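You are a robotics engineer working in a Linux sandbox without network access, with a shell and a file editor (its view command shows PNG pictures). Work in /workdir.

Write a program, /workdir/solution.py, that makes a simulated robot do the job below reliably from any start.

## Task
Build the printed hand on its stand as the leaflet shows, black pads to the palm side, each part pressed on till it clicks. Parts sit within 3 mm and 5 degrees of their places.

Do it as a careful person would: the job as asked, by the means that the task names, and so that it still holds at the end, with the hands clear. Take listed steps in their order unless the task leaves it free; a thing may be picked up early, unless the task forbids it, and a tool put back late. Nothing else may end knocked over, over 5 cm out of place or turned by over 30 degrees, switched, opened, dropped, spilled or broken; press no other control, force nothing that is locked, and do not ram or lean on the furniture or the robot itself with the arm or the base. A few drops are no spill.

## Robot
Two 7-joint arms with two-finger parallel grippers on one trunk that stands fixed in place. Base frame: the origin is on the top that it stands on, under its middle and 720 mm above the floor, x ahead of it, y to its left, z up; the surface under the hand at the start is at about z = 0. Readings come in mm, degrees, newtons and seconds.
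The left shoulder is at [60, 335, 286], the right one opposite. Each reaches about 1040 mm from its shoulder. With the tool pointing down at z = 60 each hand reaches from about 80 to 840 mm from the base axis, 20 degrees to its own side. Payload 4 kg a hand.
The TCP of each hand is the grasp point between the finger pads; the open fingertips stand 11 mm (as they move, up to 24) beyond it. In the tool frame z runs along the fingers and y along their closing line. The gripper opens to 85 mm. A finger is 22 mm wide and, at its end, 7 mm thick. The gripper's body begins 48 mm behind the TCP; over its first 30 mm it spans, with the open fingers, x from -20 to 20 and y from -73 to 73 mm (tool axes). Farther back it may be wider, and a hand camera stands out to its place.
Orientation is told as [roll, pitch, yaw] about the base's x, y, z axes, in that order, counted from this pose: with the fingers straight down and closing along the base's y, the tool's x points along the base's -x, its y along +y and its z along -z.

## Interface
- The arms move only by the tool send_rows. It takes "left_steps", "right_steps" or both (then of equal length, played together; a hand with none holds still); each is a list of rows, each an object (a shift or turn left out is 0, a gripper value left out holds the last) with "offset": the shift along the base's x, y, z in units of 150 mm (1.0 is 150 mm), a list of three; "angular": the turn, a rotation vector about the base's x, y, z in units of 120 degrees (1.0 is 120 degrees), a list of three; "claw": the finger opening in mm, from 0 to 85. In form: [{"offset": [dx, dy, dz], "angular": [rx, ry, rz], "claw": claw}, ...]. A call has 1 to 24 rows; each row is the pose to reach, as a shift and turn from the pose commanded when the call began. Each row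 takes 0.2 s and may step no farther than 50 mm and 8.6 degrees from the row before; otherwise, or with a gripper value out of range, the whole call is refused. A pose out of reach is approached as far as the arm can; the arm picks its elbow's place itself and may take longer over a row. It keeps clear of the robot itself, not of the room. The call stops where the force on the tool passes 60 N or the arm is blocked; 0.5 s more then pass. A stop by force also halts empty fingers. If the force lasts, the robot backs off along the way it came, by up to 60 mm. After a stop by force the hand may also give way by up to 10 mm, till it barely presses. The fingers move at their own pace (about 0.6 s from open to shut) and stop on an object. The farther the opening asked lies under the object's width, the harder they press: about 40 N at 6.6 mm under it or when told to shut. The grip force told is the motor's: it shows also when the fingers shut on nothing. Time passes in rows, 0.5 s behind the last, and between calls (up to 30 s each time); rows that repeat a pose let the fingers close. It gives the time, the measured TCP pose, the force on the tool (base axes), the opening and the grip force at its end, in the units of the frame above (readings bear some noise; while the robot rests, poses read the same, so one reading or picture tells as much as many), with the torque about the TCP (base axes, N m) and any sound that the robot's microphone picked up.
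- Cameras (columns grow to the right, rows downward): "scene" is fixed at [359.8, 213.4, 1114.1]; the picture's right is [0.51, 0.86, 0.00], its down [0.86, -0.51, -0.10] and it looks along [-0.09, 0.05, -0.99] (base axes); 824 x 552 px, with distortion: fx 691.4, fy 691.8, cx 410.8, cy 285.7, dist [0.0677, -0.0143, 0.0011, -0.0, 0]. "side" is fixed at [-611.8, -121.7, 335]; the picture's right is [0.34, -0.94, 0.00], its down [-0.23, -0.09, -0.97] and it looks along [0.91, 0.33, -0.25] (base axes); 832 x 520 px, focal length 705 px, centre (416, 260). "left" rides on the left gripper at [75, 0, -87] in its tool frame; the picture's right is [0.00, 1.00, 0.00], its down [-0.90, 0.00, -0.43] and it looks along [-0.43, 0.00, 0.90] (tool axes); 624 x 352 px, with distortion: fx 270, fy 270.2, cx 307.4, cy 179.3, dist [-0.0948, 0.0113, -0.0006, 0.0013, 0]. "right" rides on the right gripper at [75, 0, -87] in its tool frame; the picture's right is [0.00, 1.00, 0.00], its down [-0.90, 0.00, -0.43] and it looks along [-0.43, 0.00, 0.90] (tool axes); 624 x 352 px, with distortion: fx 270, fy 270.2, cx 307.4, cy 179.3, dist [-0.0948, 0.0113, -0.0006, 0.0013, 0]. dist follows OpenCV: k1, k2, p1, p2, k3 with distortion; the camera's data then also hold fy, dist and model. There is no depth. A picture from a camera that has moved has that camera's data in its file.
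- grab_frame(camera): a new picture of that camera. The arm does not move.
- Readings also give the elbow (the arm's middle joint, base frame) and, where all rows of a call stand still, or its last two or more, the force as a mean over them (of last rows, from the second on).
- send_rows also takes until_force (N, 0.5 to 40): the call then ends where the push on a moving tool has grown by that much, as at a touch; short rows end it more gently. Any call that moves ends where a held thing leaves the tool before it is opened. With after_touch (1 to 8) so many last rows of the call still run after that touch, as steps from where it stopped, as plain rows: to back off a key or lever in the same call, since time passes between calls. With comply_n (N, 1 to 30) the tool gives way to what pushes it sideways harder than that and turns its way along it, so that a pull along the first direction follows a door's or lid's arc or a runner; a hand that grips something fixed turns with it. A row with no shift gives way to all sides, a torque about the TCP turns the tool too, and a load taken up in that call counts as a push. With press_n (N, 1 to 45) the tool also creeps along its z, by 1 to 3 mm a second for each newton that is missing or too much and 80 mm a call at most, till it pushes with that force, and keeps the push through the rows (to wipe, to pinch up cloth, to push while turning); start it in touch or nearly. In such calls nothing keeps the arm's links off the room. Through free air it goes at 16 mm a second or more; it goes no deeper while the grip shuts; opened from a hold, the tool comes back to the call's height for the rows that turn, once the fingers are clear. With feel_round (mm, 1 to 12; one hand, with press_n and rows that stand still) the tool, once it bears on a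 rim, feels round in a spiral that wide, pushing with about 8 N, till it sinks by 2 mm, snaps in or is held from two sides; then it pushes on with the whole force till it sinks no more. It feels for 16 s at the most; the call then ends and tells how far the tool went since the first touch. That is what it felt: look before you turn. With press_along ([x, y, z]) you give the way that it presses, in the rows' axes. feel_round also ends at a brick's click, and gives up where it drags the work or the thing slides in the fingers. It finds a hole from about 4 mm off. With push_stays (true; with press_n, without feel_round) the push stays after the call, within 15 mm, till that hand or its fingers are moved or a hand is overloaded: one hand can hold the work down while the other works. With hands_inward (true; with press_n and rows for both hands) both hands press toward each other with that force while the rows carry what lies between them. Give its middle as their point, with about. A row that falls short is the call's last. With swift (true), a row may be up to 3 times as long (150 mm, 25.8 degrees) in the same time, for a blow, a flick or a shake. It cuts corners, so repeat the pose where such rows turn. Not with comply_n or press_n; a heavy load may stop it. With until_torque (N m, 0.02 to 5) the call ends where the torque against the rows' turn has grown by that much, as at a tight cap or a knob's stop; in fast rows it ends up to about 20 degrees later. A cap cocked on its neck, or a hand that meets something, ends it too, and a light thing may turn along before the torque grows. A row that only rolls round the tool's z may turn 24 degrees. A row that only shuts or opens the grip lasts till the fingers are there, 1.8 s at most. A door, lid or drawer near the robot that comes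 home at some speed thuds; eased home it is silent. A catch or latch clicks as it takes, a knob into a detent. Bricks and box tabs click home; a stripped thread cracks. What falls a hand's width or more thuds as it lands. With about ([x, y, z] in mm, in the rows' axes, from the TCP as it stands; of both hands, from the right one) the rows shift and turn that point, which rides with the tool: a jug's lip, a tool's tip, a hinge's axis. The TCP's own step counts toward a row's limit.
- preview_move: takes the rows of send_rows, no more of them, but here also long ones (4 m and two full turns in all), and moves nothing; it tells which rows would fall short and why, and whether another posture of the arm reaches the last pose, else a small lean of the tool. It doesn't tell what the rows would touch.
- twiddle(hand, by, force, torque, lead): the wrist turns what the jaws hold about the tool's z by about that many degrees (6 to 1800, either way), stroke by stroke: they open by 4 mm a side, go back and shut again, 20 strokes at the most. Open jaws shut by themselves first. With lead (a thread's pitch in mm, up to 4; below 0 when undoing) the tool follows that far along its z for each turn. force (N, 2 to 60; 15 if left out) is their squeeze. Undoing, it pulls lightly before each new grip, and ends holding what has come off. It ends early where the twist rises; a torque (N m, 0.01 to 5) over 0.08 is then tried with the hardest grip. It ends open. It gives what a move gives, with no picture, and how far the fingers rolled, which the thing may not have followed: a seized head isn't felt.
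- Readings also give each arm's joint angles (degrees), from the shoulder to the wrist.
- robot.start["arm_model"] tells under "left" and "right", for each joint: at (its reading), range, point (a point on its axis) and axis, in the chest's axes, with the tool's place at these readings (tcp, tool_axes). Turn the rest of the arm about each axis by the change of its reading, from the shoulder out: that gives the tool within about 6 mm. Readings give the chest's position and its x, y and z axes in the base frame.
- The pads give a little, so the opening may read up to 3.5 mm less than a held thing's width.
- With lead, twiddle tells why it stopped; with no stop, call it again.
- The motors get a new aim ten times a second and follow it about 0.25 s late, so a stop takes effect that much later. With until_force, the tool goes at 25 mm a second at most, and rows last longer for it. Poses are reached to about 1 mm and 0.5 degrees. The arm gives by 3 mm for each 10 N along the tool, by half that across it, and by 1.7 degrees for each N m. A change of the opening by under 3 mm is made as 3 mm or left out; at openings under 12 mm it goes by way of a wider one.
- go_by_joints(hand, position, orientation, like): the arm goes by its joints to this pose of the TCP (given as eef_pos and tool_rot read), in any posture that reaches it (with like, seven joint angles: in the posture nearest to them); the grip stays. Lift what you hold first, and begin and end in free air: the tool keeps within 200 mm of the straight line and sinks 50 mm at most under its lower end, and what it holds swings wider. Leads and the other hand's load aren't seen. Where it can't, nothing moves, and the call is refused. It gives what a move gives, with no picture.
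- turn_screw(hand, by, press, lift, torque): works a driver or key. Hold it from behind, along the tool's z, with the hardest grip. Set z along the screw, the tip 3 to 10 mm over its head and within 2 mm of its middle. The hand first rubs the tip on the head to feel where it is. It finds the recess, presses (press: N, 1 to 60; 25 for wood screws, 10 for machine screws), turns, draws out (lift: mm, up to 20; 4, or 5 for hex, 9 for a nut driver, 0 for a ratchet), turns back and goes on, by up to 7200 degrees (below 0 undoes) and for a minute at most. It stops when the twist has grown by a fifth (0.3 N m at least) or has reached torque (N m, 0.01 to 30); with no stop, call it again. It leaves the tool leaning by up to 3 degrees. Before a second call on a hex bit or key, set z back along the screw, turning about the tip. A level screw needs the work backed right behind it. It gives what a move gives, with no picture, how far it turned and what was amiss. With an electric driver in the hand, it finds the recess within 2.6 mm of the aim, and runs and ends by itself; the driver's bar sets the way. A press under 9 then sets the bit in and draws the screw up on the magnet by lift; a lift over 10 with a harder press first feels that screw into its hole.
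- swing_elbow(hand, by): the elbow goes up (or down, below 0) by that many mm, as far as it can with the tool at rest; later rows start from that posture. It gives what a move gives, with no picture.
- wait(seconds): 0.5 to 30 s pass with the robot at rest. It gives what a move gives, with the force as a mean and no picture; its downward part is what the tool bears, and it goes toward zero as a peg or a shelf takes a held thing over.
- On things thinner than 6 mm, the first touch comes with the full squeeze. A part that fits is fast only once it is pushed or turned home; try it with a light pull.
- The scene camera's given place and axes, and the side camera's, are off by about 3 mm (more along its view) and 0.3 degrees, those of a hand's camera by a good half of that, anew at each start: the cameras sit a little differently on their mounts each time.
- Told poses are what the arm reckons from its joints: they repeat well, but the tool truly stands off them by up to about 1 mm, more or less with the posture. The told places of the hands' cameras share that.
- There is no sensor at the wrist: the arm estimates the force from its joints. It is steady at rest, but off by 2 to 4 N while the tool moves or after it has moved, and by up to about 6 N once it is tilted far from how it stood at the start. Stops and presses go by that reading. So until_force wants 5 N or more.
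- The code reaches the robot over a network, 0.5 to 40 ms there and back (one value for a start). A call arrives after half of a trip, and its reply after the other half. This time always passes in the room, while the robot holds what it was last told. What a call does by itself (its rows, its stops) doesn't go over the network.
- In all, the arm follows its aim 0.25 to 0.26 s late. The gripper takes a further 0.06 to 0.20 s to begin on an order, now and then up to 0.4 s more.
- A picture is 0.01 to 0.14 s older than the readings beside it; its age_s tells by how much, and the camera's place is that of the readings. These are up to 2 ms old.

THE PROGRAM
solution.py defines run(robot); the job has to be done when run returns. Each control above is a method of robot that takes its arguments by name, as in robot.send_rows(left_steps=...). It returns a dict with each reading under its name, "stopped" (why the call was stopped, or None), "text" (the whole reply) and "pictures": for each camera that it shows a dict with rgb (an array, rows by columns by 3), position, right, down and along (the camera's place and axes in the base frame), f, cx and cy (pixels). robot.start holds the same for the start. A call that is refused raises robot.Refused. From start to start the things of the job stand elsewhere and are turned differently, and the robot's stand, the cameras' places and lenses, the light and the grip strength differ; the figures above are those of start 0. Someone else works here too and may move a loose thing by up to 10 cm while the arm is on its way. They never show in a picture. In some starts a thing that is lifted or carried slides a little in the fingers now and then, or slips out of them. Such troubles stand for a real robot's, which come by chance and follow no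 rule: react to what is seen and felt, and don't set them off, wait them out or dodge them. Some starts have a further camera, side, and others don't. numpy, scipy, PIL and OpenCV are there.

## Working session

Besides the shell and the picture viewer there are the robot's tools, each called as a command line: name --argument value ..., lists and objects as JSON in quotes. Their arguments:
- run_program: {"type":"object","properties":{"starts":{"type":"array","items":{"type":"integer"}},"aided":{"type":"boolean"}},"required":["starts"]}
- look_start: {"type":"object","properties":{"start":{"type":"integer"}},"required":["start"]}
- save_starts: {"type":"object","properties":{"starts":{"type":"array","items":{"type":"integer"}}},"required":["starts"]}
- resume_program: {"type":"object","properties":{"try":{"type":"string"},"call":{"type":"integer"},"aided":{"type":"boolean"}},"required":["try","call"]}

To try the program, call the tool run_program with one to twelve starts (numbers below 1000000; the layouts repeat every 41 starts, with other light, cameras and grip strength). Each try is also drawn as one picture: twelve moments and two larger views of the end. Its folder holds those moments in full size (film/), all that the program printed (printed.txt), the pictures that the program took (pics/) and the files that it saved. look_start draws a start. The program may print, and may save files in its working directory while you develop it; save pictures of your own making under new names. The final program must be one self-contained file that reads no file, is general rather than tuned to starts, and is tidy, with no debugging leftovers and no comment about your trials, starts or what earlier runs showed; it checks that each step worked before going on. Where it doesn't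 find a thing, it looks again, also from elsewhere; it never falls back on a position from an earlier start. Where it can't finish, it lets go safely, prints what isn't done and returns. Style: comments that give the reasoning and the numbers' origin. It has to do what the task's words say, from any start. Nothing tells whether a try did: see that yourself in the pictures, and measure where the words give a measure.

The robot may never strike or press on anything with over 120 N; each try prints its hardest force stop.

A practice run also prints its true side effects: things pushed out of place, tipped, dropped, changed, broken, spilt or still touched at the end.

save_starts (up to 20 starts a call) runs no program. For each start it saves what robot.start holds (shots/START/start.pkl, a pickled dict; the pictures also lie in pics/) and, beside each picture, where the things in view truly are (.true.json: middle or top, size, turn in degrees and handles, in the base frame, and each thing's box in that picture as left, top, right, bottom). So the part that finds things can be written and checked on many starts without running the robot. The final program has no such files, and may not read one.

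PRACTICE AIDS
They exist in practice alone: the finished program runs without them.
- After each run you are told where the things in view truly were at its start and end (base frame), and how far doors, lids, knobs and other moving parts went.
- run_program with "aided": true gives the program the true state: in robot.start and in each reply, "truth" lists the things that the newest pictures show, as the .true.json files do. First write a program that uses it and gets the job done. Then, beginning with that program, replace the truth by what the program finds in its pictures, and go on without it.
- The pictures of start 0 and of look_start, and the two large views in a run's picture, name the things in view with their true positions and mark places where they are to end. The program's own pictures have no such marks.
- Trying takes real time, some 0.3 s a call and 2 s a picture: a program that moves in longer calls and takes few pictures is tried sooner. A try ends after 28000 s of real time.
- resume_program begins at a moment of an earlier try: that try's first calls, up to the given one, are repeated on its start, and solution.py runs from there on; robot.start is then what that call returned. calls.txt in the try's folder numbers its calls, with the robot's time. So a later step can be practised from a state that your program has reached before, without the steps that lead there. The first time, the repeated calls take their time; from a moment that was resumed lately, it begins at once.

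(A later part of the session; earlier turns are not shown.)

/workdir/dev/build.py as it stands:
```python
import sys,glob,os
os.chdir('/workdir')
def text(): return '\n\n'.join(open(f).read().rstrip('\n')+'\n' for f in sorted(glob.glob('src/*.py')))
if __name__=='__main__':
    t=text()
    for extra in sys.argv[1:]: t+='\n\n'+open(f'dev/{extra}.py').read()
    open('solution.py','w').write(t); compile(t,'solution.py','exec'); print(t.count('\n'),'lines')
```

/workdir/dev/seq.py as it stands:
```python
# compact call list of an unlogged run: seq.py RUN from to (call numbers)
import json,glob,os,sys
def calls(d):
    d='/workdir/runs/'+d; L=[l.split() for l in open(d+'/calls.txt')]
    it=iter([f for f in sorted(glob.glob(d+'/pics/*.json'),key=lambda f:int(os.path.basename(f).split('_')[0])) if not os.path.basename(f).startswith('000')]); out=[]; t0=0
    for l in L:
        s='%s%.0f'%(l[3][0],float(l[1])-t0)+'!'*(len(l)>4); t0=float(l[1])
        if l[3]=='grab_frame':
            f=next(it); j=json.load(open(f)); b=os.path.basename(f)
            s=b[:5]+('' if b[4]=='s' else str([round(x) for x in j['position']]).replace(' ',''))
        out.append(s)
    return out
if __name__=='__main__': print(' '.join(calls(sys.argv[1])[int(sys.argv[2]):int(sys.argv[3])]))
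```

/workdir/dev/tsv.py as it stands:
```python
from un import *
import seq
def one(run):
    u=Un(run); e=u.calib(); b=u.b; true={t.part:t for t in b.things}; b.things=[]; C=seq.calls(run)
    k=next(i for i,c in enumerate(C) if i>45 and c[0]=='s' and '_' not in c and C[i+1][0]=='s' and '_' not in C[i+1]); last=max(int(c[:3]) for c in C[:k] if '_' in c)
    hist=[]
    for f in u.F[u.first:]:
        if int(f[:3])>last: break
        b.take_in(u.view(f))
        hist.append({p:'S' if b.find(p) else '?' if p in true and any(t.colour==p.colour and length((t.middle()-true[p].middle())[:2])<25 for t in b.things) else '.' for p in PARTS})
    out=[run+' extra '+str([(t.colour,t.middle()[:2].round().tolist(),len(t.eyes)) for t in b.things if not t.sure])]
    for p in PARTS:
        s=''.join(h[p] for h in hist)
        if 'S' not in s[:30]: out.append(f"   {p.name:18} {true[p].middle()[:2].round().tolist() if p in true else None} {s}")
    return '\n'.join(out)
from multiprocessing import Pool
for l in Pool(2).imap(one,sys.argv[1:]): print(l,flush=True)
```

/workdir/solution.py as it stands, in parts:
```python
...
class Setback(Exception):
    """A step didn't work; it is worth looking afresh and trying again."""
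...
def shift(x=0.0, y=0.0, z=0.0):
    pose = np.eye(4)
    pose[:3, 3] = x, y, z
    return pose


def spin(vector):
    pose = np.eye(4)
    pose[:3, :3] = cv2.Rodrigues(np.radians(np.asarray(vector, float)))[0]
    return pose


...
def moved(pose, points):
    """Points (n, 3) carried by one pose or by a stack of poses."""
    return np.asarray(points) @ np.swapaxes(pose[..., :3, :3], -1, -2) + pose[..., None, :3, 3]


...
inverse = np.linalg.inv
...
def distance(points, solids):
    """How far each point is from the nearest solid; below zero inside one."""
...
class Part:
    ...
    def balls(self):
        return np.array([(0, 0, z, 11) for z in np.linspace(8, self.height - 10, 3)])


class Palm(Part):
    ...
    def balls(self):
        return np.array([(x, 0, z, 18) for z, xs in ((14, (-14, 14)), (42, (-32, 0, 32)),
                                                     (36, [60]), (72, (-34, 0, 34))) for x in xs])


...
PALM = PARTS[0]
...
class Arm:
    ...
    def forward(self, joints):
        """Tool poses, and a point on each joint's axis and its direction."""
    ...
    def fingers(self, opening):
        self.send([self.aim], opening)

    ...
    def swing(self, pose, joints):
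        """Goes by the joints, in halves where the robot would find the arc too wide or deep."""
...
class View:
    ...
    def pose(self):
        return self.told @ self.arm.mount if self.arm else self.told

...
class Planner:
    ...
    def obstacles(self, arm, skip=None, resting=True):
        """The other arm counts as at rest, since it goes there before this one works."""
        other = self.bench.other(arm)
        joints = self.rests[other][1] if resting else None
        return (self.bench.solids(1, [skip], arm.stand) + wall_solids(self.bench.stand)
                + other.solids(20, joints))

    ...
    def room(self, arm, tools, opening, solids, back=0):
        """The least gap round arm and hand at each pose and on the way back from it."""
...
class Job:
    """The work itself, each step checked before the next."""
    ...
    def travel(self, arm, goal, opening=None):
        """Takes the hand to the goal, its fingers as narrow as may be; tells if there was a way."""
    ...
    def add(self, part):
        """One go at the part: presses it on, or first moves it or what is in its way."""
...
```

```bash
cd /workdir/dev && export OMP_NUM_THREADS=1 OPENBLAS_NUM_THREADS=1 && python tsv.py 030_start24619 030_start24623 030_start24640 030_start24633; python build.py; awk 'length>100' ../solution.py | wc -l
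```

```text
030_start24619 extra [('blue', [271.0, 104.0], 2)]
030_start24623 extra [('blue', [206.0, 302.0], 0)]
   long orange link   [176.0, 106.0] ???????????.????????......
030_start24640 extra [('yellow', [310.0, 373.0], 0)]
030_start24633 extra [('red', [410.0, -240.0], 1), ('green', [468.0, -299.0], 0), ('green', [113.0, -187.0], 0), ('yellow', [-16.0, 330.0], 0)]
1906 lines
0
```

run_program --starts '[28706,28723,28735,28703,28711,28714,28717,28722]'

```text
start 28706: the program ran to its end; ended at 873 s after 416 calls; force stops 0; side effects: none; picture: runs/031_start28706/film.png
truly, at the start (base frame, mm): white palm middle [175.0, 375.0, 47.0], turned -58.0 degrees; long yellow link middle [303.0, -302.0, 21.0], turned -16.0 degrees; long green link middle [292.0, 250.0, 25.0], turned 29.0 degrees; long blue link middle [274.0, -122.0, 26.0], turned -158.0 degrees; long orange link middle [153.0, -440.0, 24.0], turned 35.0 degrees; red thumb link middle [235.0, -76.0, 22.0], turned 163.0 degrees; short yellow link middle [409.0, -8.0, 16.0], turned -170.0 degrees; short green link middle [293.0, 183.0, 18.0], turned -65.0 degrees; short blue link middle [432.0, -297.0, 19.0], turned -177.0 degrees; short orange link middle [217.0, -290.0, 18.0], turned 31.0 degrees; red thumb tip middle [261.0, -362.0, 15.0], turned -52.0 degrees; yellow fingertip middle [222.0, -147.0, 12.0], turned -100.0 degrees; green fingertip middle [403.0, 181.0, 13.0], turned 28.0 degrees; blue fingertip middle [374.0, 255.0, 13.0], turned -69.0 degrees; orange fingertip middle [386.0, 67.0, 13.0], turned 49.0 degrees; leaflet middle [549.0, 52.0, 133.0], turned -90.0 degrees
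truly, at the end (base frame, mm): white palm middle [267.0, 36.0, 73.0], turned -90.0 degrees; long yellow link middle [267.0, 85.0, 131.0], turned -90.0 degrees; long green link middle [267.0, 62.0, 135.0], turned -90.0 degrees; long blue link middle [267.0, 38.0, 136.0], turned -91.0 degrees; long orange link middle [267.0, 15.0, 134.0], turned -90.0 degrees; red thumb link middle [267.0, -14.0, 88.0], turned -90.0 degrees; short yellow link middle [267.0, 85.0, 157.0], turned -90.0 degrees; short green link middle [267.0, 62.0, 167.0], turned -90.0 degrees; short blue link middle [267.0, 38.0, 171.0], turned -90.0 degrees; short orange link middle [267.0, 15.0, 166.0], turned -90.0 degrees; red thumb tip middle [267.0, -14.0, 115.0], turned -91.0 degrees; yellow fingertip middle [267.0, 85.0, 174.0], turned -90.0 degrees; green fingertip middle [267.0, 62.0, 188.0], turned -90.0 degrees; blue fingertip middle [267.0, 38.0, 193.0], turned -90.0 degrees; orange fingertip middle [267.0, 15.0, 186.0], turned -90.0 degrees
The hand is built.

start 28723: the program ran to its end; ended at 807 s after 399 calls; force stops 0; side effects: none; picture: runs/031_start28723/film.png
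truly, at the start (base frame, mm): white palm middle [475.0, 553.0, 47.0], turned -45.0 degrees; long yellow link middle [-18.0, 142.0, 21.0], turned 35.0 degrees; long green link middle [419.0, 382.0, 25.0], turned -15.0 degrees; long blue link middle [383.0, 183.0, 26.0], turned -86.0 degrees; long orange link middle [176.0, 106.0, 24.0], turned -119.0 degrees; red thumb link middle [645.0, 330.0, 22.0], turned 22.0 degrees; short yellow link middle [380.0, 356.0, 16.0], turned 120.0 degrees; short green link middle [211.0, -35.0, 18.0], turned 64.0 degrees; short blue link middle [145.0, 319.0, 19.0], turned 36.0 degrees; short orange link middle [165.0, 158.0, 18.0], turned 154.0 degrees; red thumb tip middle [40.0, 75.0, 15.0], turned 179.0 degrees; yellow fingertip middle [91.0, -142.0, 12.0], turned -87.0 degrees; green fingertip middle [380.0, 275.0, 13.0], turned -52.0 degrees; blue fingertip middle [202.0, 308.0, 13.0], turned -32.0 degrees; orange fingertip middle [432.0, 309.0, 13.0], turned -5.0 degrees; leaflet middle [481.0, 77.0, 133.0], turned -137.0 degrees
truly, at the end (base frame, mm): white palm middle [285.0, 190.0, 73.0], turned -135.0 degrees; long green link middle [303.0, 208.0, 135.0], turned -134.0 degrees; long blue link middle [287.0, 192.0, 136.0], turned -136.0 degrees; long orange link middle [270.0, 175.0, 134.0], turned -134.0 degrees; red thumb link middle [250.0, 155.0, 88.0], turned -134.0 degrees; short yellow link middle [320.0, 225.0, 157.0], turned -136.0 degrees; short green link middle [303.0, 208.0, 167.0], turned -134.0 degrees; short blue link middle [287.0, 192.0, 171.0], turned -135.0 degrees; short orange link middle [270.0, 175.0, 166.0], turned -136.0 degrees; red thumb tip middle [250.0, 155.0, 115.0], turned -135.0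 degrees; yellow fingertip middle [320.0, 225.0, 174.0], turned -135.0 degrees; green fingertip middle [303.0, 208.0, 188.0], turned -134.0 degrees; blue fingertip middle [287.0, 192.0, 193.0], turned -135.0 degrees; orange fingertip middle [270.0, 175.0, 186.0], turned -136.0 degrees; leaflet middle [481.0, 77.0, 133.0], turned -137.0 degrees
The hand is built.

start 28735: the program ran to its end; ended at 972 s after 486 calls; force stops 0; side effects: none; picture: runs/031_start28735/film.png
truly, at the start (base frame, mm): white palm middle [105.0, 183.0, 47.0], turned 18.0 degrees; long yellow link middle [246.0, -21.0, 21.0], turned -177.0 degrees; long green link middle [166.0, 402.0, 25.0], turned 33.0 degrees; long blue link middle [331.0, 40.0, 26.0], turned -180.0 degrees; long orange link middle [173.0, -290.0, 24.0], turned 172.0 degrees; red thumb link middle [161.0, 316.0, 22.0], turned 121.0 degrees; short yellow link middle [205.0, 443.0, 16.0], turned -3.0 degrees; short green link middle [206.0, -14.0, 18.0], turned -85.0 degrees; short blue link middle [336.0, 158.0, 19.0], turned 102.0 degrees; short orange link middle [333.0, -298.0, 18.0], turned 38.0 degrees; red thumb tip middle [205.0, -372.0, 15.0], turned 171.0 degrees; yellow fingertip middle [233.0, -139.0, 12.0], turned -160.0 degrees; green fingertip middle [205.0, -77.0, 13.0], turned 76.0 degrees; blue fingertip middle [334.0, 209.0, 13.0], turned 94.0 degrees; orange fingertip middle [111.0, 80.0, 13.0], turned 84.0 degrees; leaflet middle [495.0, 108.0, 133.0], turned -84.0 degrees
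truly, at the end (base frame, mm): white palm middle [217.0, 86.0, 73.0], turned -90.0 degrees; long yellow link middle [217.0, 135.0, 131.0], turned -90.0 degrees; long green link middle [217.0, 112.0, 135.0], turned -89.0 degrees; long blue link middle [217.0, 88.0, 136.0], turned -90.0 degrees; long orange link middle [217.0, 65.0, 134.0], turned -90.0 degrees; red thumb link middle [217.0, 36.0, 88.0], turned -90.0 degrees; short yellow link middle [217.0, 135.0, 157.0], turned -90.0 degrees; short green link middle [217.0, 112.0, 167.0], turned -90.0 degrees; short blue link middle [217.0, 88.0, 171.0], turned -90.0 degrees; short orange link middle [217.0, 65.0, 166.0], turned -90.0 degrees; red thumb tip middle [217.0, 36.0, 115.0], turned -90.0 degrees; yellow fingertip middle [217.0, 135.0, 174.0], turned -90.0 degrees; green fingertip middle [217.0, 112.0, 188.0], turned -90.0 degrees; blue fingertip middle [217.0, 88.0, 193.0], turned -90.0 degrees; orange fingertip middle [217.0, 65.0, 186.0], turned -91.0 degrees
Setback: stopped in row 4 (right hand): the held thing left the tool; the commanded pose is now the measured one.
The hand is built.

start 28703: the program ran to its end; ended at 868 s after 451 calls; force stops 0; side effects: none; picture: runs/031_start28703/film.png
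truly, at the start (base frame, mm): white palm middle [192.0, 68.0, 47.0], turned 20.0 degrees; long yellow link middle [174.0, -213.0, 21.0], turned 4.0 degrees; long green link middle [494.0, -30.0, 25.0], turned -34.0 degrees; long blue link middle [243.0, -706.0, 26.0], turned -170.0 degrees; long orange link middle [112.0, -553.0, 24.0], turned 85.0 degrees; red thumb link middle [229.0, -123.0, 22.0], turned -63.0 degrees; short yellow link middle [85.0, -124.0, 16.0], turned 149.0 degrees; short green link middle [324.0, -374.0, 18.0], turned -43.0 degrees; short blue link middle [248.0, -365.0, 19.0], turned 65.0 degrees; short orange link middle [366.0, -429.0, 18.0], turned 180.0 degrees; red thumb tip middle [353.0, -292.0, 15.0], turned 158.0 degrees; yellow fingertip middle [287.0, -416.0, 12.0], turned -124.0 degrees; green fingertip middle [397.0, -38.0, 13.0], turned 2.0 degrees; blue fingertip middle [388.0, -153.0, 13.0], turned -109.0 degrees; orange fingertip middle [413.0, 170.0, 13.0], turned 106.0 degrees; leaflet middle [524.0, -372.0, 133.0], turned -90.0 degrees
truly, at the end (base frame, mm): white palm middle [267.0, -264.0, 73.0], turned -90.0 degrees; long yellow link middle [267.0, -215.0, 131.0], turned -90.0 degrees; long green link middle [267.0, -238.0, 135.0], turned -90.0 degrees; long blue link middle [267.0, -262.0, 136.0], turned -90.0 degrees; long orange link middle [267.0, -285.0, 134.0], turned -90.0 degrees; red thumb link middle [267.0, -314.0, 88.0], turned -89.0 degrees; short yellow link middle [267.0, -215.0, 157.0], turned -90.0 degrees; short green link middle [267.0, -238.0, 167.0], turned -90.0 degrees; short blue link middle [267.0, -262.0, 171.0], turned -90.0 degrees; short orange link middle [267.0, -285.0,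 166.0], turned -90.0 degrees; red thumb tip middle [267.0, -314.0, 115.0], turned -91.0 degrees; yellow fingertip middle [267.0, -215.0, 174.0], turned -90.0 degrees; green fingertip middle [267.0, -238.0, 188.0], turned -91.0 degrees; blue fingertip middle [267.0, -262.0, 193.0], turned -90.0 degrees; orange fingertip middle [267.0, -285.0, 186.0], turned -91.0 degrees
Setback: the thumb tip isn't where it was.
The hand is built.

start 28711: the program ran to its end; ended at 903 s after 423 calls; force stops 0; side effects: none; picture: runs/031_start28711/film.png
truly, at the start (base frame, mm): white palm middle [283.0, 530.0, 47.0], turned -168.0 degrees; long yellow link middle [503.0, 10.0, 21.0], turned 93.0 degrees; long green link middle [385.0, 295.0, 25.0], turned -16.0 degrees; long blue link middle [257.0, 35.0, 26.0], turned 78.0 degrees; long orange link middle [228.0, -134.0, 24.0], turned -78.0 degrees; red thumb link middle [370.0, 246.0, 22.0], turned -104.0 degrees; short yellow link middle [168.0, 252.0, 16.0], turned -177.0 degrees; short green link middle [265.0, -242.0, 18.0], turned -141.0 degrees; short blue link middle [317.0, 36.0, 19.0], turned 34.0 degrees; short orange link middle [159.0, 328.0, 18.0], turned 99.0 degrees; red thumb tip middle [179.0, 151.0, 15.0], turned 10.0 degrees; yellow fingertip middle [181.0, -187.0, 12.0], turned 56.0 degrees; green fingertip middle [108.0, 219.0, 13.0], turned -41.0 degrees; blue fingertip middle [252.0, 366.0, 13.0], turned 88.0 degrees; orange fingertip middle [324.0, 312.0, 13.0], turned 153.0 degrees; leaflet middle [547.0, 290.0, 133.0], turned -89.0 degrees
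truly, at the end (base frame, mm): white palm middle [267.0, 186.0, 73.0], turned -90.0 degrees; long yellow link middle [267.0, 235.0, 131.0], turned -90.0 degrees; long green link middle [267.0, 212.0, 135.0], turned -90.0 degrees; long blue link middle [267.0, 188.0, 136.0], turned -90.0 degrees; long orange link middle [267.0, 165.0, 134.0], turned -89.0 degrees; red thumb link middle [267.0, 136.0, 88.0], turned -90.0 degrees; short yellow link middle [267.0, 235.0, 157.0], turned -90.0 degrees; short green link middle [267.0, 212.0, 167.0], turned -90.0 degrees; short blue link middle [267.0, 188.0, 171.0], turned -90.0 degrees; short orange link middle [267.0, 165.0, 166.0], turned -90.0 degrees; red thumb tip middle [267.0, 136.0, 115.0], turned -90.0 degrees; yellow fingertip middle [267.0, 235.0, 174.0], turned -90.0 degrees; green fingertip middle [267.0, 212.0, 188.0], turned -89.0 degrees; blue fingertip middle [267.0, 188.0, 193.0], turned -90.0 degrees; orange fingertip middle [267.0, 165.0, 186.0], turned -90.0 degrees
The hand is built.

start 28714: the program ran to its end; ended at 875 s after 431 calls; force stops 0; side effects: none; picture: runs/031_start28714/film.png
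truly, at the start (base frame, mm): white palm middle [240.0, 455.0, 47.0], turned -13.0 degrees; long yellow link middle [99.0, -77.0, 21.0], turned 29.0 degrees; long green link middle [637.0, 276.0, 25.0], turned -51.0 degrees; long blue link middle [415.0, 181.0, 26.0], turned 103.0 degrees; long orange link middle [231.0, 45.0, 24.0], turned 15.0 degrees; red thumb link middle [422.0, 452.0, 22.0], turned -18.0 degrees; short yellow link middle [543.0, 258.0, 16.0], turned 155.0 degrees; short green link middle [124.0, 126.0, 18.0], turned 30.0 degrees; short blue link middle [-16.0, 76.0, 19.0], turned -40.0 degrees; short orange link middle [49.0, -231.0, 18.0], turned -177.0 degrees; red thumb tip middle [74.0, 203.0, 15.0], turned 14.0 degrees; yellow fingertip middle [252.0, 298.0, 12.0], turned -92.0 degrees; green fingertip middle [147.0, 171.0, 13.0], turned 84.0 degrees; blue fingertip middle [498.0, 306.0, 13.0], turned -117.0 degrees; orange fingertip middle [368.0, 91.0, 13.0], turned 36.0 degrees; leaflet middle [481.0, -4.0, 133.0], turned -138.0 degrees
truly, at the end (base frame, mm): white palm middle [285.0, 190.0, 73.0], turned -135.0 degrees; long yellow link middle [320.0, 225.0, 131.0], turned -135.0 degrees; long green link middle [303.0, 208.0, 135.0], turned -135.0 degrees; long blue link middle [287.0, 192.0, 136.0], turned -135.0 degrees; long orange link middle [270.0, 175.0, 134.0], turned -135.0 degrees; red thumb link middle [250.0, 155.0, 88.0], turned -135.0 degrees; short yellow link middle [320.0, 225.0, 157.0], turned -135.0 degrees; short green link middle [303.0, 208.0, 167.0], turned -135.0 degrees; short blue link middle [287.0, 192.0, 171.0], turned -135.0 degrees; short orange link middle [270.0, 175.0, 166.0], turned -135.0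 degrees; red thumb tip middle [250.0, 155.0, 115.0], turned -135.0 degrees; yellow fingertip middle [320.0, 225.0, 174.0], turned -136.0 degrees; green fingertip middle [303.0, 208.0, 188.0], turned -135.0 degrees; blue fingertip middle [287.0, 192.0, 193.0], turned -135.0 degrees; orange fingertip middle [270.0, 175.0, 186.0], turned -135.0 degrees; leaflet middle [481.0, -4.0, 133.0], turned -138.0 degrees
The hand is built.

start 28717: the program ran to its end; ended at 839 s after 407 calls; force stops 0; side effects: none; picture: runs/031_start28717/film.png
truly, at the start (base frame, mm): white palm middle [505.0, 367.0, 47.0], turned 20.0 degrees; long yellow link middle [381.0, 175.0, 21.0], turned 136.0 degrees; long green link middle [348.0, 323.0, 25.0], turned 87.0 degrees; long blue link middle [51.0, 102.0, 26.0], turned -42.0 degrees; long orange link middle [265.0, 20.0, 24.0], turned -12.0 degrees; red thumb link middle [404.0, 312.0, 22.0], turned -27.0 degrees; short yellow link middle [596.0, 498.0, 16.0], turned 74.0 degrees; short green link middle [361.0, 85.0, 18.0], turned -133.0 degrees; short blue link middle [164.0, 265.0, 19.0], turned -89.0 degrees; short orange link middle [326.0, 109.0, 18.0], turned -4.0 degrees; red thumb tip middle [72.0, -58.0, 15.0], turned 47.0 degrees; yellow fingertip middle [121.0, -23.0, 12.0], turned -139.0 degrees; green fingertip middle [391.0, 229.0, 13.0], turned 59.0 degrees; blue fingertip middle [237.0, 274.0, 13.0], turned -37.0 degrees; orange fingertip middle [304.0, 354.0, 13.0], turned 65.0 degrees; leaflet middle [503.0, -9.0, 133.0], turned -127.0 degrees
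truly, at the end (base frame, mm): white palm middle [285.0, 190.0, 73.0], turned -135.0 degrees; long yellow link middle [320.0, 225.0, 131.0], turned -135.0 degrees; long green link middle [303.0, 208.0, 135.0], turned -135.0 degrees; long blue link middle [287.0, 192.0, 136.0], turned -136.0 degrees; long orange link middle [270.0, 175.0, 134.0], turned -135.0 degrees; red thumb link middle [250.0, 155.0, 88.0], turned -135.0 degrees; short yellow link middle [320.0, 225.0, 157.0], turned -135.0 degrees; short green link middle [303.0, 208.0, 167.0], turned -135.0 degrees; short blue link middle [287.0, 192.0, 171.0], turned -135.0 degrees; short orange link middle [270.0, 175.0, 166.0], turned -135.0 degrees; red thumb tip middle [250.0, 155.0, 115.0], turned -136.0 degrees; yellow fingertip middle [320.0, 225.0, 174.0], turned -135.0 degrees; green fingertip middle [303.0, 208.0, 188.0], turned -135.0 degrees; blue fingertip middle [287.0, 192.0, 193.0], turned -135.0 degrees; orange fingertip middle [270.0, 175.0, 186.0], turned -136.0 degrees; leaflet middle [503.0, -9.0, 133.0], turned -127.0 degrees
The hand is built.

start 28722: the program ran to its end; ended at 943 s after 457 calls; force stops 0; side effects: none; picture: runs/031_start28722/film.png
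truly, at the start (base frame, mm): white palm middle [97.0, 160.0, 47.0], turned 92.0 degrees; long yellow link middle [265.0, -225.0, 21.0], turned 149.0 degrees; long green link middle [421.0, 263.0, 25.0], turned -104.0 degrees; long blue link middle [258.0, -280.0, 26.0], turned -18.0 degrees; long orange link middle [209.0, -244.0, 24.0], turned 95.0 degrees; red thumb link middle [183.0, 24.0, 22.0], turned -52.0 degrees; short yellow link middle [137.0, -29.0, 16.0], turned 91.0 degrees; short green link middle [38.0, -466.0, 18.0], turned 118.0 degrees; short blue link middle [49.0, -80.0, 19.0], turned 102.0 degrees; short orange link middle [223.0, -358.0, 18.0], turned 130.0 degrees; red thumb tip middle [355.0, -291.0, 15.0], turned 84.0 degrees; yellow fingertip middle [97.0, -452.0, 12.0], turned 41.0 degrees; green fingertip middle [125.0, -161.0, 13.0], turned 120.0 degrees; blue fingertip middle [143.0, 112.0, 13.0], turned 111.0 degrees; orange fingertip middle [48.0, -131.0, 13.0], turned 42.0 degrees; leaflet middle [505.0, -54.0, 133.0], turned -83.0 degrees
truly, at the end (base frame, mm): white palm middle [217.0, -114.0, 73.0], turned -90.0 degrees; long yellow link middle [217.0, -65.0, 131.0], turned -91.0 degrees; long green link middle [217.0, -88.0, 135.0], turned -90.0 degrees; long blue link middle [217.0, -112.0, 136.0], turned -91.0 degrees; long orange link middle [217.0, -135.0, 134.0], turned -90.0 degrees; red thumb link middle [217.0, -164.0, 88.0], turned -91.0 degrees; short yellow link middle [217.0, -65.0, 157.0], turned -91.0 degrees; short green link middle [217.0, -88.0, 167.0], turned -90.0 degrees; short blue link middle [217.0, -112.0, 171.0], turned -90.0 degrees; short orange link middle [217.0, -135.0, 166.0], turned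 -90.0 degrees; red thumb tip middle [217.0, -164.0, 115.0], turned -90.0 degrees; yellow fingertip middle [217.0, -65.0, 174.0], turned -90.0 degrees; green fingertip middle [217.0, -88.0, 188.0], turned -89.0 degrees; blue fingertip middle [217.0, -112.0, 193.0], turned -91.0 degrees; orange fingertip middle [217.0, -135.0, 186.0], turned -90.0 degrees
The hand is built.
```

```bash
cd /workdir && cp solution.py dev/solution_031.py && cp -r src src_031
cat > dev/drop2.py <<'E'
# ---- forced drops (practice only)
_carry=Job.carry; _dropped=set()
def _carry2(j,arm,pose):
    g=np.random.default_rng(_S.n); part=arm.held
    if _S.tag=='press_on' and part not in _dropped and part is not PALM and g.uniform()<0.5:
        _dropped.add(part); goal=pose@inverse(arm.hold); kind=g.uniform()
        if kind<0.4:
            for _ in range(60):
                p=arm.stand@shift(g.uniform(-85,100),g.uniform(-55,55),g.uniform(35,110)); tool=p@inverse(arm.hold)
                tool=tool@spin([g.uniform(-20,20),g.uniform(-30,30),0]); S=j.plan.obstacles(arm)
                if distance(moved(tool@arm.hold,part.balls()[:,:3]),S).min()>18 and j.plan.room(arm,tool[None],32,S,55)[0]>6 and j.travel(arm,tool): break
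        else:
            route=j.plan.route(arm,goal,j.plan.obstacles(arm,resting=False))
            if not route: return _carry(j,arm,pose)
            k=g.integers(len(route))
            for p,q in route[:k]: arm.swing(p,q)
            q=arm.joints+g.uniform(0.1,0.85)*(route[k][1]-arm.joints); arm.swing(arm.forward(q[None])[0][0]@spin([0,g.uniform(-8,8),0]),q)
        arm.fingers(part.width+10); arm.fingers(0); _p('DROPPED',part.name,arm.pose[:3,3]); raise Setback('dropped')
    _carry(j,arm,pose)
Job.carry=_carry2
E
python dev/build.py hook drop2
```

```text
2007 lines
```

run_program --starts '[32802,32809,32813,32821,32830,32836]' --aided true

```text
start 32802: the program ran to its end; ended at 1666 s after 828 calls; force stops 0; side effects: none; picture: runs/032_start32802/film.png
truly, at the start (base frame, mm): white palm middle [270.0, 217.0, 47.0], turned -49.0 degrees; long yellow link middle [286.0, -294.0, 21.0], turned -159.0 degrees; long green link middle [362.0, -278.0, 25.0], turned -5.0 degrees; long blue link middle [383.0, -382.0, 26.0], turned 121.0 degrees; long orange link middle [113.0, -246.0, 24.0], turned -27.0 degrees; red thumb link middle [181.0, 77.0, 22.0], turned 83.0 degrees; short yellow link middle [383.0, -147.0, 16.0], turned 97.0 degrees; short green link middle [505.0, -485.0, 18.0], turned -143.0 degrees; short blue link middle [346.0, -321.0, 19.0], turned -158.0 degrees; short orange link middle [183.0, -154.0, 18.0], turned -96.0 degrees; red thumb tip middle [395.0, -232.0, 15.0], turned 44.0 degrees; yellow fingertip middle [141.0, -289.0, 12.0], turned -51.0 degrees; green fingertip middle [359.0, 129.0, 13.0], turned 39.0 degrees; blue fingertip middle [397.0, -13.0, 13.0], turned 144.0 degrees; orange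 fingertip middle [264.0, 318.0, 13.0], turned -6.0 degrees; leaflet middle [568.0, -155.0, 133.0], turned -83.0 degrees
truly, at the end (base frame, mm): white palm middle [267.0, -164.0, 73.0], turned -90.0 degrees; long yellow link middle [267.0, -115.0, 131.0], turned -89.0 degrees; long green link middle [267.0, -138.0, 135.0], turned -90.0 degrees; long blue link middle [267.0, -162.0, 136.0], turned -90.0 degrees; long orange link middle [267.0, -185.0, 134.0], turned -90.0 degrees; red thumb link middle [267.0, -214.0, 88.0], turned -90.0 degrees; short yellow link middle [267.0, -115.0, 157.0], turned -90.0 degrees; short green link middle [267.0, -138.0, 167.0], turned -90.0 degrees; short blue link middle [267.0, -162.0, 171.0], turned -90.0 degrees; short orange link middle [267.0, -185.0, 166.0], turned -90.0 degrees; red thumb tip middle [267.0, -214.0, 115.0], turned -89.0 degrees; yellow fingertip middle [267.0, -115.0, 174.0], turned -90.0 degrees; green fingertip middle [267.0, -138.0, 188.0], turned -90.0 degrees; blue fingertip middle [267.0, -162.0, 193.0], turned -90.0 degrees; orange fingertip middle [267.0, -185.0, 186.0], turned -91.0 degrees
Setback: dropped.
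Setback: dropped.
Setback: dropped.
Setback: dropped.
Setback: dropped.
Setback: dropped.
Setback: dropped.
Setback: dropped.
Setback: dropped.
The hand is built.
built 15 clock 1666.0 real 1988 cpu 233

start 32809: the program ran to its end; ended at 1098 s after 563 calls; force stops 0; side effects: none; picture: runs/032_start32809/film.png
truly, at the start (base frame, mm): white palm middle [376.0, 453.0, 47.0], turned 149.0 degrees; long yellow link middle [365.0, 275.0, 21.0], turned 59.0 degrees; long green link middle [298.0, 77.0, 25.0], turned 19.0 degrees; long blue link middle [217.0, 126.0, 26.0], turned 136.0 degrees; long orange link middle [100.0, -207.0, 24.0], turned 21.0 degrees; red thumb link middle [378.0, 152.0, 22.0], turned -64.0 degrees; short yellow link middle [579.0, 406.0, 16.0], turned -166.0 degrees; short green link middle [245.0, -79.0, 18.0], turned -140.0 degrees; short blue link middle [328.0, 365.0, 19.0], turned 103.0 degrees; short orange link middle [173.0, 81.0, 18.0], turned 80.0 degrees; red thumb tip middle [39.0, 149.0, 15.0], turned 31.0 degrees; yellow fingertip middle [165.0, -116.0, 12.0], turned 118.0 degrees; green fingertip middle [259.0, 478.0, 13.0], turned -157.0 degrees; blue fingertip middle [498.0, 421.0, 13.0], turned 12.0 degrees; orange fingertip middle [216.0, 245.0, 13.0], turned 73.0 degrees; leaflet middle [504.0, 22.0, 133.0], turned -129.0 degrees
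truly, at the end (base frame, mm): white palm middle [285.0, 190.0, 73.0], turned -135.0 degrees; long yellow link middle [320.0, 225.0, 131.0], turned -135.0 degrees; long green link middle [303.0, 208.0, 135.0], turned -135.0 degrees; long blue link middle [287.0, 192.0, 136.0], turned -135.0 degrees; long orange link middle [270.0, 175.0, 134.0], turned -135.0 degrees; red thumb link middle [250.0, 155.0, 88.0], turned -134.0 degrees; short yellow link middle [320.0, 225.0, 157.0], turned -135.0 degrees; short green link middle [303.0, 208.0, 167.0], turned -135.0 degrees; short blue link middle [287.0, 192.0, 171.0], turned -135.0 degrees; short orange link middle [270.0, 175.0, 166.0], turned -135.0 degrees; red thumb tip middle [250.0, 155.0, 115.0], turned -134.0 degrees; yellow fingertip middle [320.0, 225.0, 174.0], turned -135.0 degrees; green fingertip middle [303.0, 208.0, 188.0], turned -134.0 degrees; blue fingertip middle [287.0, 192.0, 193.0], turned -135.0 degrees; orange fingertip middle [270.0, 175.0, 186.0], turned -135.0 degrees; leaflet middle [504.0, 22.0, 133.0], turned -129.0 degrees
Setback: dropped.
Setback: dropped.
Setback: the short green link isn't where it was.
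Setback: dropped.
Setback: no clear way for the short green link.
The hand is built.
built 15 clock 1097.5 real 1373 cpu 134

start 32813: the program ran to its end; ended at 2066 s after 894 calls; force stops 0; side effects: none; picture: runs/032_start32813/film.png
truly, at the start (base frame, mm): white palm middle [153.0, -190.0, 47.0], turned -58.0 degrees; long yellow link middle [429.0, -548.0, 21.0], turned 7.0 degrees; long green link middle [91.0, -46.0, 25.0], turned -134.0 degrees; long blue link middle [394.0, -492.0, 26.0], turned -2.0 degrees; long orange link middle [470.0, -280.0, 24.0], turned 14.0 degrees; red thumb link middle [371.0, -358.0, 22.0], turned -68.0 degrees; short yellow link middle [285.0, -130.0, 16.0], turned -178.0 degrees; short green link middle [590.0, -429.0, 18.0], turned -11.0 degrees; short blue link middle [364.0, -434.0, 19.0], turned -149.0 degrees; short orange link middle [564.0, -519.0, 18.0], turned -56.0 degrees; red thumb tip middle [495.0, -483.0, 15.0], turned 117.0 degrees; yellow fingertip middle [480.0, -389.0, 12.0], turned 57.0 degrees; green fingertip middle [390.0, -204.0, 13.0], turned -75.0 degrees; blue fingertip middle [303.0, -387.0, 13.0], turned -86.0 degrees; orange fingertip middle [209.0, 129.0, 13.0], turned 120.0 degrees; leaflet middle [481.0, -40.0, 133.0], turned -36.0 degrees
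truly, at the end (base frame, mm): white palm middle [305.0, -281.0, 73.0], turned -45.0 degrees; long yellow link middle [270.0, -246.0, 131.0], turned -45.0 degrees; long green link middle [287.0, -263.0, 135.0], turned -45.0 degrees; long blue link middle [303.0, -279.0, 136.0], turned -45.0 degrees; long orange link middle [320.0, -296.0, 134.0], turned -44.0 degrees; red thumb link middle [340.0, -316.0, 88.0], turned -46.0 degrees; short yellow link middle [270.0, -246.0, 157.0], turned -45.0 degrees; short green link middle [287.0, -263.0, 167.0], turned -45.0 degrees; short blue link middle [303.0, -279.0, 171.0], turned -45.0 degrees; short orange link middle [320.0, -296.0, 166.0], turned -44.0 degrees; red thumb tip middle [340.0, -316.0, 115.0], turned -45.0 degrees; yellow fingertip middle [270.0, -246.0, 174.0], turned -45.0 degrees; green fingertip middle [393.0, -204.0, 13.0], turned -82.0 degrees; blue fingertip middle [302.0, -388.0, 13.0], turned -85.0 degrees; orange fingertip middle [271.0, -354.0, 13.0], turned 113.0 degrees; filament reel middle [414.0, 231.0, 634.0], turned -45.0 degrees
Setback: dropped.
Setback: dropped.
Setback: dropped.
Setback: stopped (left hand): the held thing left the tool; the commanded pose is now the measured one.
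Setback: dropped.
Setback: dropped.
Setback: stopped (right hand): the held thing left the tool; the commanded pose is now the measured one.
Setback: dropped.
Stopped: the orange fingertip isn't to be found.
Not pressed on: orange fingertip, green fingertip, blue fingertip.
built 12 clock 2065.9 real 2313 cpu 346

start 32821: the program ran to its end; ended at 1817 s after 893 calls; force stops 0; side effects: none; picture: runs/032_start32821/film.png
truly, at the start (base frame, mm): white palm middle [363.0, 437.0, 47.0], turned 46.0 degrees; long yellow link middle [257.0, -155.0, 21.0], turned 22.0 degrees; long green link middle [146.0, 348.0, 25.0], turned 65.0 degrees; long blue link middle [233.0, -201.0, 26.0], turned -72.0 degrees; long orange link middle [200.0, -59.0, 24.0], turned -60.0 degrees; red thumb link middle [257.0, 206.0, 22.0], turned -80.0 degrees; short yellow link middle [115.0, 191.0, 16.0], turned 19.0 degrees; short green link middle [115.0, -130.0, 18.0], turned 40.0 degrees; short blue link middle [358.0, -233.0, 19.0], turned -157.0 degrees; short orange link middle [369.0, 53.0, 18.0], turned 22.0 degrees; red thumb tip middle [47.0, -205.0, 15.0], turned -179.0 degrees; yellow fingertip middle [181.0, -347.0, 12.0], turned -141.0 degrees; green fingertip middle [335.0, 234.0, 13.0], turned -175.0 degrees; blue fingertip middle [213.0, 192.0, 13.0], turned 104.0 degrees; orange fingertip middle [185.0, 136.0, 13.0], turned -170.0 degrees; leaflet middle [547.0, 34.0, 133.0], turned -100.0 degrees
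truly, at the end (base frame, mm): white palm middle [267.0, 36.0, 73.0], turned -90.0 degrees; long yellow link middle [267.0, 85.0, 131.0], turned -90.0 degrees; long green link middle [267.0, 62.0, 135.0], turned -90.0 degrees; long blue link middle [267.0, 38.0, 136.0], turned -90.0 degrees; long orange link middle [267.0, 15.0, 134.0], turned -90.0 degrees; red thumb link middle [267.0, -14.0, 88.0], turned -90.0 degrees; short yellow link middle [267.0, 85.0, 157.0], turned -91.0 degrees; short green link middle [267.0, 62.0, 167.0], turned -90.0 degrees; short blue link middle [267.0, 38.0, 171.0], turned -90.0 degrees; short orange link middle [267.0, 15.0, 166.0], turned -91.0 degrees; red thumb tip middle [267.0, -14.0, 115.0], turned -90.0 degrees; yellow fingertip middle [267.0, 85.0, 174.0], turned -90.0 degrees; green fingertip middle [267.0, 62.0, 188.0], turned -90.0 degrees; blue fingertip middle [267.0, 38.0, 193.0], turned -90.0 degrees; orange fingertip middle [267.0, 15.0, 186.0], turned -90.0 degrees
Setback: stopped in row 4 (left hand): the held thing left the tool; the commanded pose is now the measured one.
Setback: dropped.
Setback: stopped (left hand): the held thing left the tool; the commanded pose is now the measured one.
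Setback: dropped.
Setback: dropped.
Setback: dropped.
Setback: dropped.
Setback: dropped.
Setback: dropped.
Setback: dropped.
Setback: stopped (left hand): the held thing left the tool; the commanded pose is now the measured one.
The hand is built.
built 15 clock 1817.5 real 2129 cpu 244

start 32830: the program ran to its end; ended at 781 s after 301 calls; force stops 0; side effects: none; picture: runs/032_start32830/film.png
truly, at the start (base frame, mm): white palm middle [237.0, 353.0, 47.0], turned -122.0 degrees; long yellow link middle [288.0, 73.0, 21.0], turned 42.0 degrees; long green link middle [283.0, 25.0, 25.0], turned -139.0 degrees; long blue link middle [203.0, -286.0, 26.0], turned 7.0 degrees; long orange link middle [171.0, -383.0, 24.0], turned 99.0 degrees; red thumb link middle [96.0, -16.0, 22.0], turned -64.0 degrees; short yellow link middle [328.0, 44.0, 16.0], turned 169.0 degrees; short green link middle [105.0, -88.0, 18.0], turned -72.0 degrees; short blue link middle [243.0, -5.0, 19.0], turned -180.0 degrees; short orange link middle [84.0, -179.0, 18.0], turned -62.0 degrees; red thumb tip middle [298.0, -177.0, 15.0], turned 118.0 degrees; yellow fingertip middle [256.0, -366.0, 12.0], turned 52.0 degrees; green fingertip middle [240.0, 36.0, 13.0], turned -177.0 degrees; blue fingertip middle [177.0, -8.0, 13.0], turned -66.0 degrees; orange fingertip middle [155.0, -213.0, 13.0], turned -158.0 degrees; leaflet middle [516.0, -83.0, 133.0], turned -103.0 degrees
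truly, at the end (base frame, mm): white palm middle [217.0, -114.0, 73.0], turned -90.0 degrees; long yellow link middle [288.0, 73.0, 21.0], turned 42.0 degrees; long green link middle [283.0, 25.0, 25.0], turned -139.0 degrees; long blue link middle [203.0, -286.0, 26.0], turned 7.0 degrees; long orange link middle [171.0, -383.0, 24.0], turned 99.0 degrees; red thumb link middle [21.0, 22.0, 9.0], turned 135.0 degrees; short yellow link middle [328.0, 44.0, 16.0], turned 169.0 degrees; short green link middle [105.0, -88.0, 18.0], turned -72.0 degrees; short blue link middle [243.0, -5.0, 19.0], turned -180.0 degrees; short orange link middle [84.0, -179.0, 18.0], turned -62.0 degrees; red thumb tip middle [298.0, -177.0, 15.0], turned 118.0 degrees; yellow fingertip middle [256.0, -366.0, 12.0], turned 52.0 degrees; green fingertip middle [240.0, 36.0, 13.0], turned -177.0 degrees; blue fingertip middle [177.0, -8.0, 13.0], turned -66.0 degrees; orange fingertip middle [155.0, -213.0, 13.0], turned -158.0 degrees
Setback: dropped.
Stopped: the thumb link isn't to be found.
Not pressed on: thumb link, thumb tip, long yellow link, long orange link, long green link, long blue link, short yellow link, short orange link, short green link, short blue link, yellow fingertip, orange fingertip, green fingertip, blue fingertip.
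built 1 clock 781.4 real 899 cpu 134

start 32836: the program ran to its end; ended at 1537 s after 636 calls; force stops 0; side effects: hand green on the floor; picture: runs/032_start32836/film.png
truly, at the start (base frame, mm): white palm middle [478.0, 433.0, 47.0], turned -101.0 degrees; long yellow link middle [106.0, -95.0, 21.0], turned -128.0 degrees; long green link middle [171.0, 218.0, 25.0], turned 33.0 degrees; long blue link middle [186.0, -15.0, 26.0], turned 126.0 degrees; long orange link middle [180.0, 139.0, 24.0], turned 39.0 degrees; red thumb link middle [532.0, 349.0, 22.0], turned 5.0 degrees; short yellow link middle [319.0, 98.0, 16.0], turned 167.0 degrees; short green link middle [255.0, 329.0, 18.0], turned 96.0 degrees; short blue link middle [337.0, 365.0, 19.0], turned 153.0 degrees; short orange link middle [112.0, -32.0, 18.0], turned -51.0 degrees; red thumb tip middle [-8.0, 182.0, 15.0], turned 178.0 degrees; yellow fingertip middle [252.0, 6.0, 12.0], turned -120.0 degrees; green fingertip middle [246.0, 63.0, 13.0], turned 55.0 degrees; blue fingertip middle [401.0, 191.0, 13.0], turned -96.0 degrees; orange fingertip middle [225.0, 272.0, 13.0], turned 85.0 degrees; leaflet middle [489.0, 6.0, 133.0], turned -129.0 degrees
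truly, at the end (base frame, mm): white palm middle [285.0, 190.0, 73.0], turned -135.0 degrees; long yellow link middle [320.0, 225.0, 131.0], turned -135.0 degrees; long green link middle [303.0, 208.0, 135.0], turned -135.0 degrees; long blue link middle [287.0, 192.0, 136.0], turned -135.0 degrees; long orange link middle [270.0, 175.0, 134.0], turned -135.0 degrees; red thumb link middle [250.0, 155.0, 88.0], turned -136.0 degrees; short yellow link middle [320.0, 225.0, 157.0], turned -135.0 degrees; short green link middle [26.0, 398.0, -702.0], turned -170.0 degrees; short blue link middle [337.0, 365.0, 19.0], turned 153.0 degrees; short orange link middle [270.0, 175.0, 166.0], turned -135.0 degrees; red thumb tip middle [250.0, 155.0, 115.0], turned -135.0 degrees; yellow fingertip middle [252.0, 6.0, 12.0], turned -120.0 degrees; green fingertip middle [246.0, 63.0, 13.0], turned 55.0 degrees; blue fingertip middle [401.0, 191.0, 13.0], turned -96.0 degrees; orange fingertip middle [226.0, 289.0, 13.0], turned 95.0 degrees; leaflet middle [489.0, 6.0, 133.0], turned -129.0 degrees
Setback: dropped.
Setback: dropped.
Setback: dropped.
Setback: dropped.
Stopped: the short green link isn't to be found.
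Not pressed on: short green link, short blue link, yellow fingertip, orange fingertip, green fingertip, blue fingertip.
built 9 clock 1536.5 real 1716 cpu 330
```

```bash
cd /workdir && python dev/build.py && cmp solution.py dev/solution_031.py; for r in 13 30; do f=$(find runs/032_start328$r -name out.txt); n=$(grep -n DROPPED $f | tail -1 | cut -d: -f1); tail -n +$n $f | cut -c1-110 | head -14; done; grep DROPPED $(find runs/032_start32836 -name out.txt) | tail -1; sed -n 1,29p dev/rp.py; grep -n "def trunk_solids" -A10 src/a_model.py
```

```text
1906 lines
[647 1389] DROPPED orange fingertip [ 336.4 -369.1   97.8]
[647 1389] SETBACK dropped
[652 1394] inspect True right o7?267,-339 sure 2+12
[655 1401] inspect True right o7?275,-371 sure 2+12
[658 1410] inspect True right o7?275,-335 sure 2+12
[660 1416] inspect True right o7?254,-352 sure 2+12
[664 1428] inspect True left o7?275,-369 sure 2+12
[668 1445] inspect True right o7?275,-347 sure 2+12
[671 1455] inspect True right o7?275,-347 sure 2+12
[673 1461] search None 219 o7?275,-347 sure 2+12
[676 1466] inspect True right o7?262,-340 sure 2+12
[678 1470] inspect True right o7?273,-337 sure 2+12
[680 1474] inspect True right o7?268,-339 sure 2+12
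[682 1477] inspect True right o7?272,-348 sure 2+12
[116 301] DROPPED thumb link [200.3 -62.8 176.5]
[116 301] SETBACK dropped
[121 308] search None 296  sure 13+1
[123 311] search None 278  sure 13+1
[125 321] search None 260  sure 13+1
[127 325] search None 229  sure 13+1
[131 337] search None 210  sure 13+1
[133 341] search None 194  sure 13+1
[135 345] search None 187  sure 13+1
[138 350] search None 184  sure 13+1
[141 355] search None 132  sure 13+1
[143 364] search None 126  sure 13+1
[147 377] search None 123  sure 13+1
[149 380] search None 122  sure 13+1
[435 903] DROPPED short green link [332.7 426.7 288.9]
# replay helpers: views of a logged run
from sol import *
import os,types
BYOWN={p.name:p for p in PARTS}; TN={p.name:n for n,p in BYNAME.items()}
class Run:
    def __init__(s,name):
        s.dir=glob.glob(f'/workdir/runs/*{name}')[-1] if not os.path.isdir(name) else name; s.name=os.path.basename(s.dir).replace('start','')
        s.log=pickle.load(open(s.dir+'/log.pkl','rb')); s.start=pickle.load(open(s.dir+'/start.pkl','rb'))
        s.files=[f for f in sorted(glob.glob(s.dir+'/pics/*.png'),key=lambda f:int(os.path.basename(f).split('_')[0])) if not os.path.basename(f).startswith('000')]
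        s.grabs=[e for e in s.log if e[1]=='grab_frame']; assert len(s.files)==len(s.grabs),(len(s.files),len(s.grabs))
        s.file={e[0]:f for e,f in zip(s.grabs,s.files)}
        s.last=[e for e in s.log if e[5]][-1][5]
    def e(s,n): return s.log[n-1]
    def pic(s,n): return dict(s.e(n)[3]['cam'],rgb=cv2.imread(s.file[n])[...,::-1])
    def arms(s,n):
        out={}
        rd=next((e[3] for e in s.log[:n][::-1] if isinstance(e[3],dict) and 'left_eef_pos' in e[3]),s.start)
        for side in('left','right'):
            a=Arm(s,side); a.read(rd); st=s.e(n)[5][side]
            a.pose,a.hold,a.held,a.opening=st[0],st[3],BYOWN.get(st[4]),st[5]; a.mount,a.stand=s.last[side][1:3]; out[side]=a
        return out
    def view(s,n):
        A=s.arms(n); b=Bench.__new__(Bench); b.arms=list(A.values()); cam=s.e(n)[2]['camera']
        b.robot=types.SimpleNamespace(grab_frame=lambda camera:{'pictures':{camera:s.pic(n)}})
        v=b.picture(A.get(cam)); v.n=n; v.run=s; return v
    def tagged(s,*tags): return [e[0] for e in s.grabs if e[4] in tags]
    def T(s,n): return s.e(n)[3]['T']
    def true(s,n,part):
        t=s.T(n)[TN[part.name]]; return shift(z=t['centre'][2]-part.height/2 if t['centre'][2]>part.height/2+2 else 0)@flat(*t['centre'][:2],t['yaw'])@shift(-14.3*(part is PALM))
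149:def trunk_solids(skin):
150-    """The mast between the arms: foot, cross plate, leaning tube and head (measured)."""
151-    base = np.eye(4)
152-    return [rod((0, 0, 0), (0, 0, 45), 50 + skin),
153-            box(base, (-115, -28, 85), (74, 28, 110), skin),
154-            box(base, (-115, -36, 85), (-45, 36, 122), skin),
155-            rod((0, 0, 110), (-170, 0, 760), 20 + skin),
156-            box(base, (-205, -55, 760), (-125, 55, 850), skin)]
157-
158-
159-# The stand is screwed to the bench, so the furniture is told in its frame: x to
```

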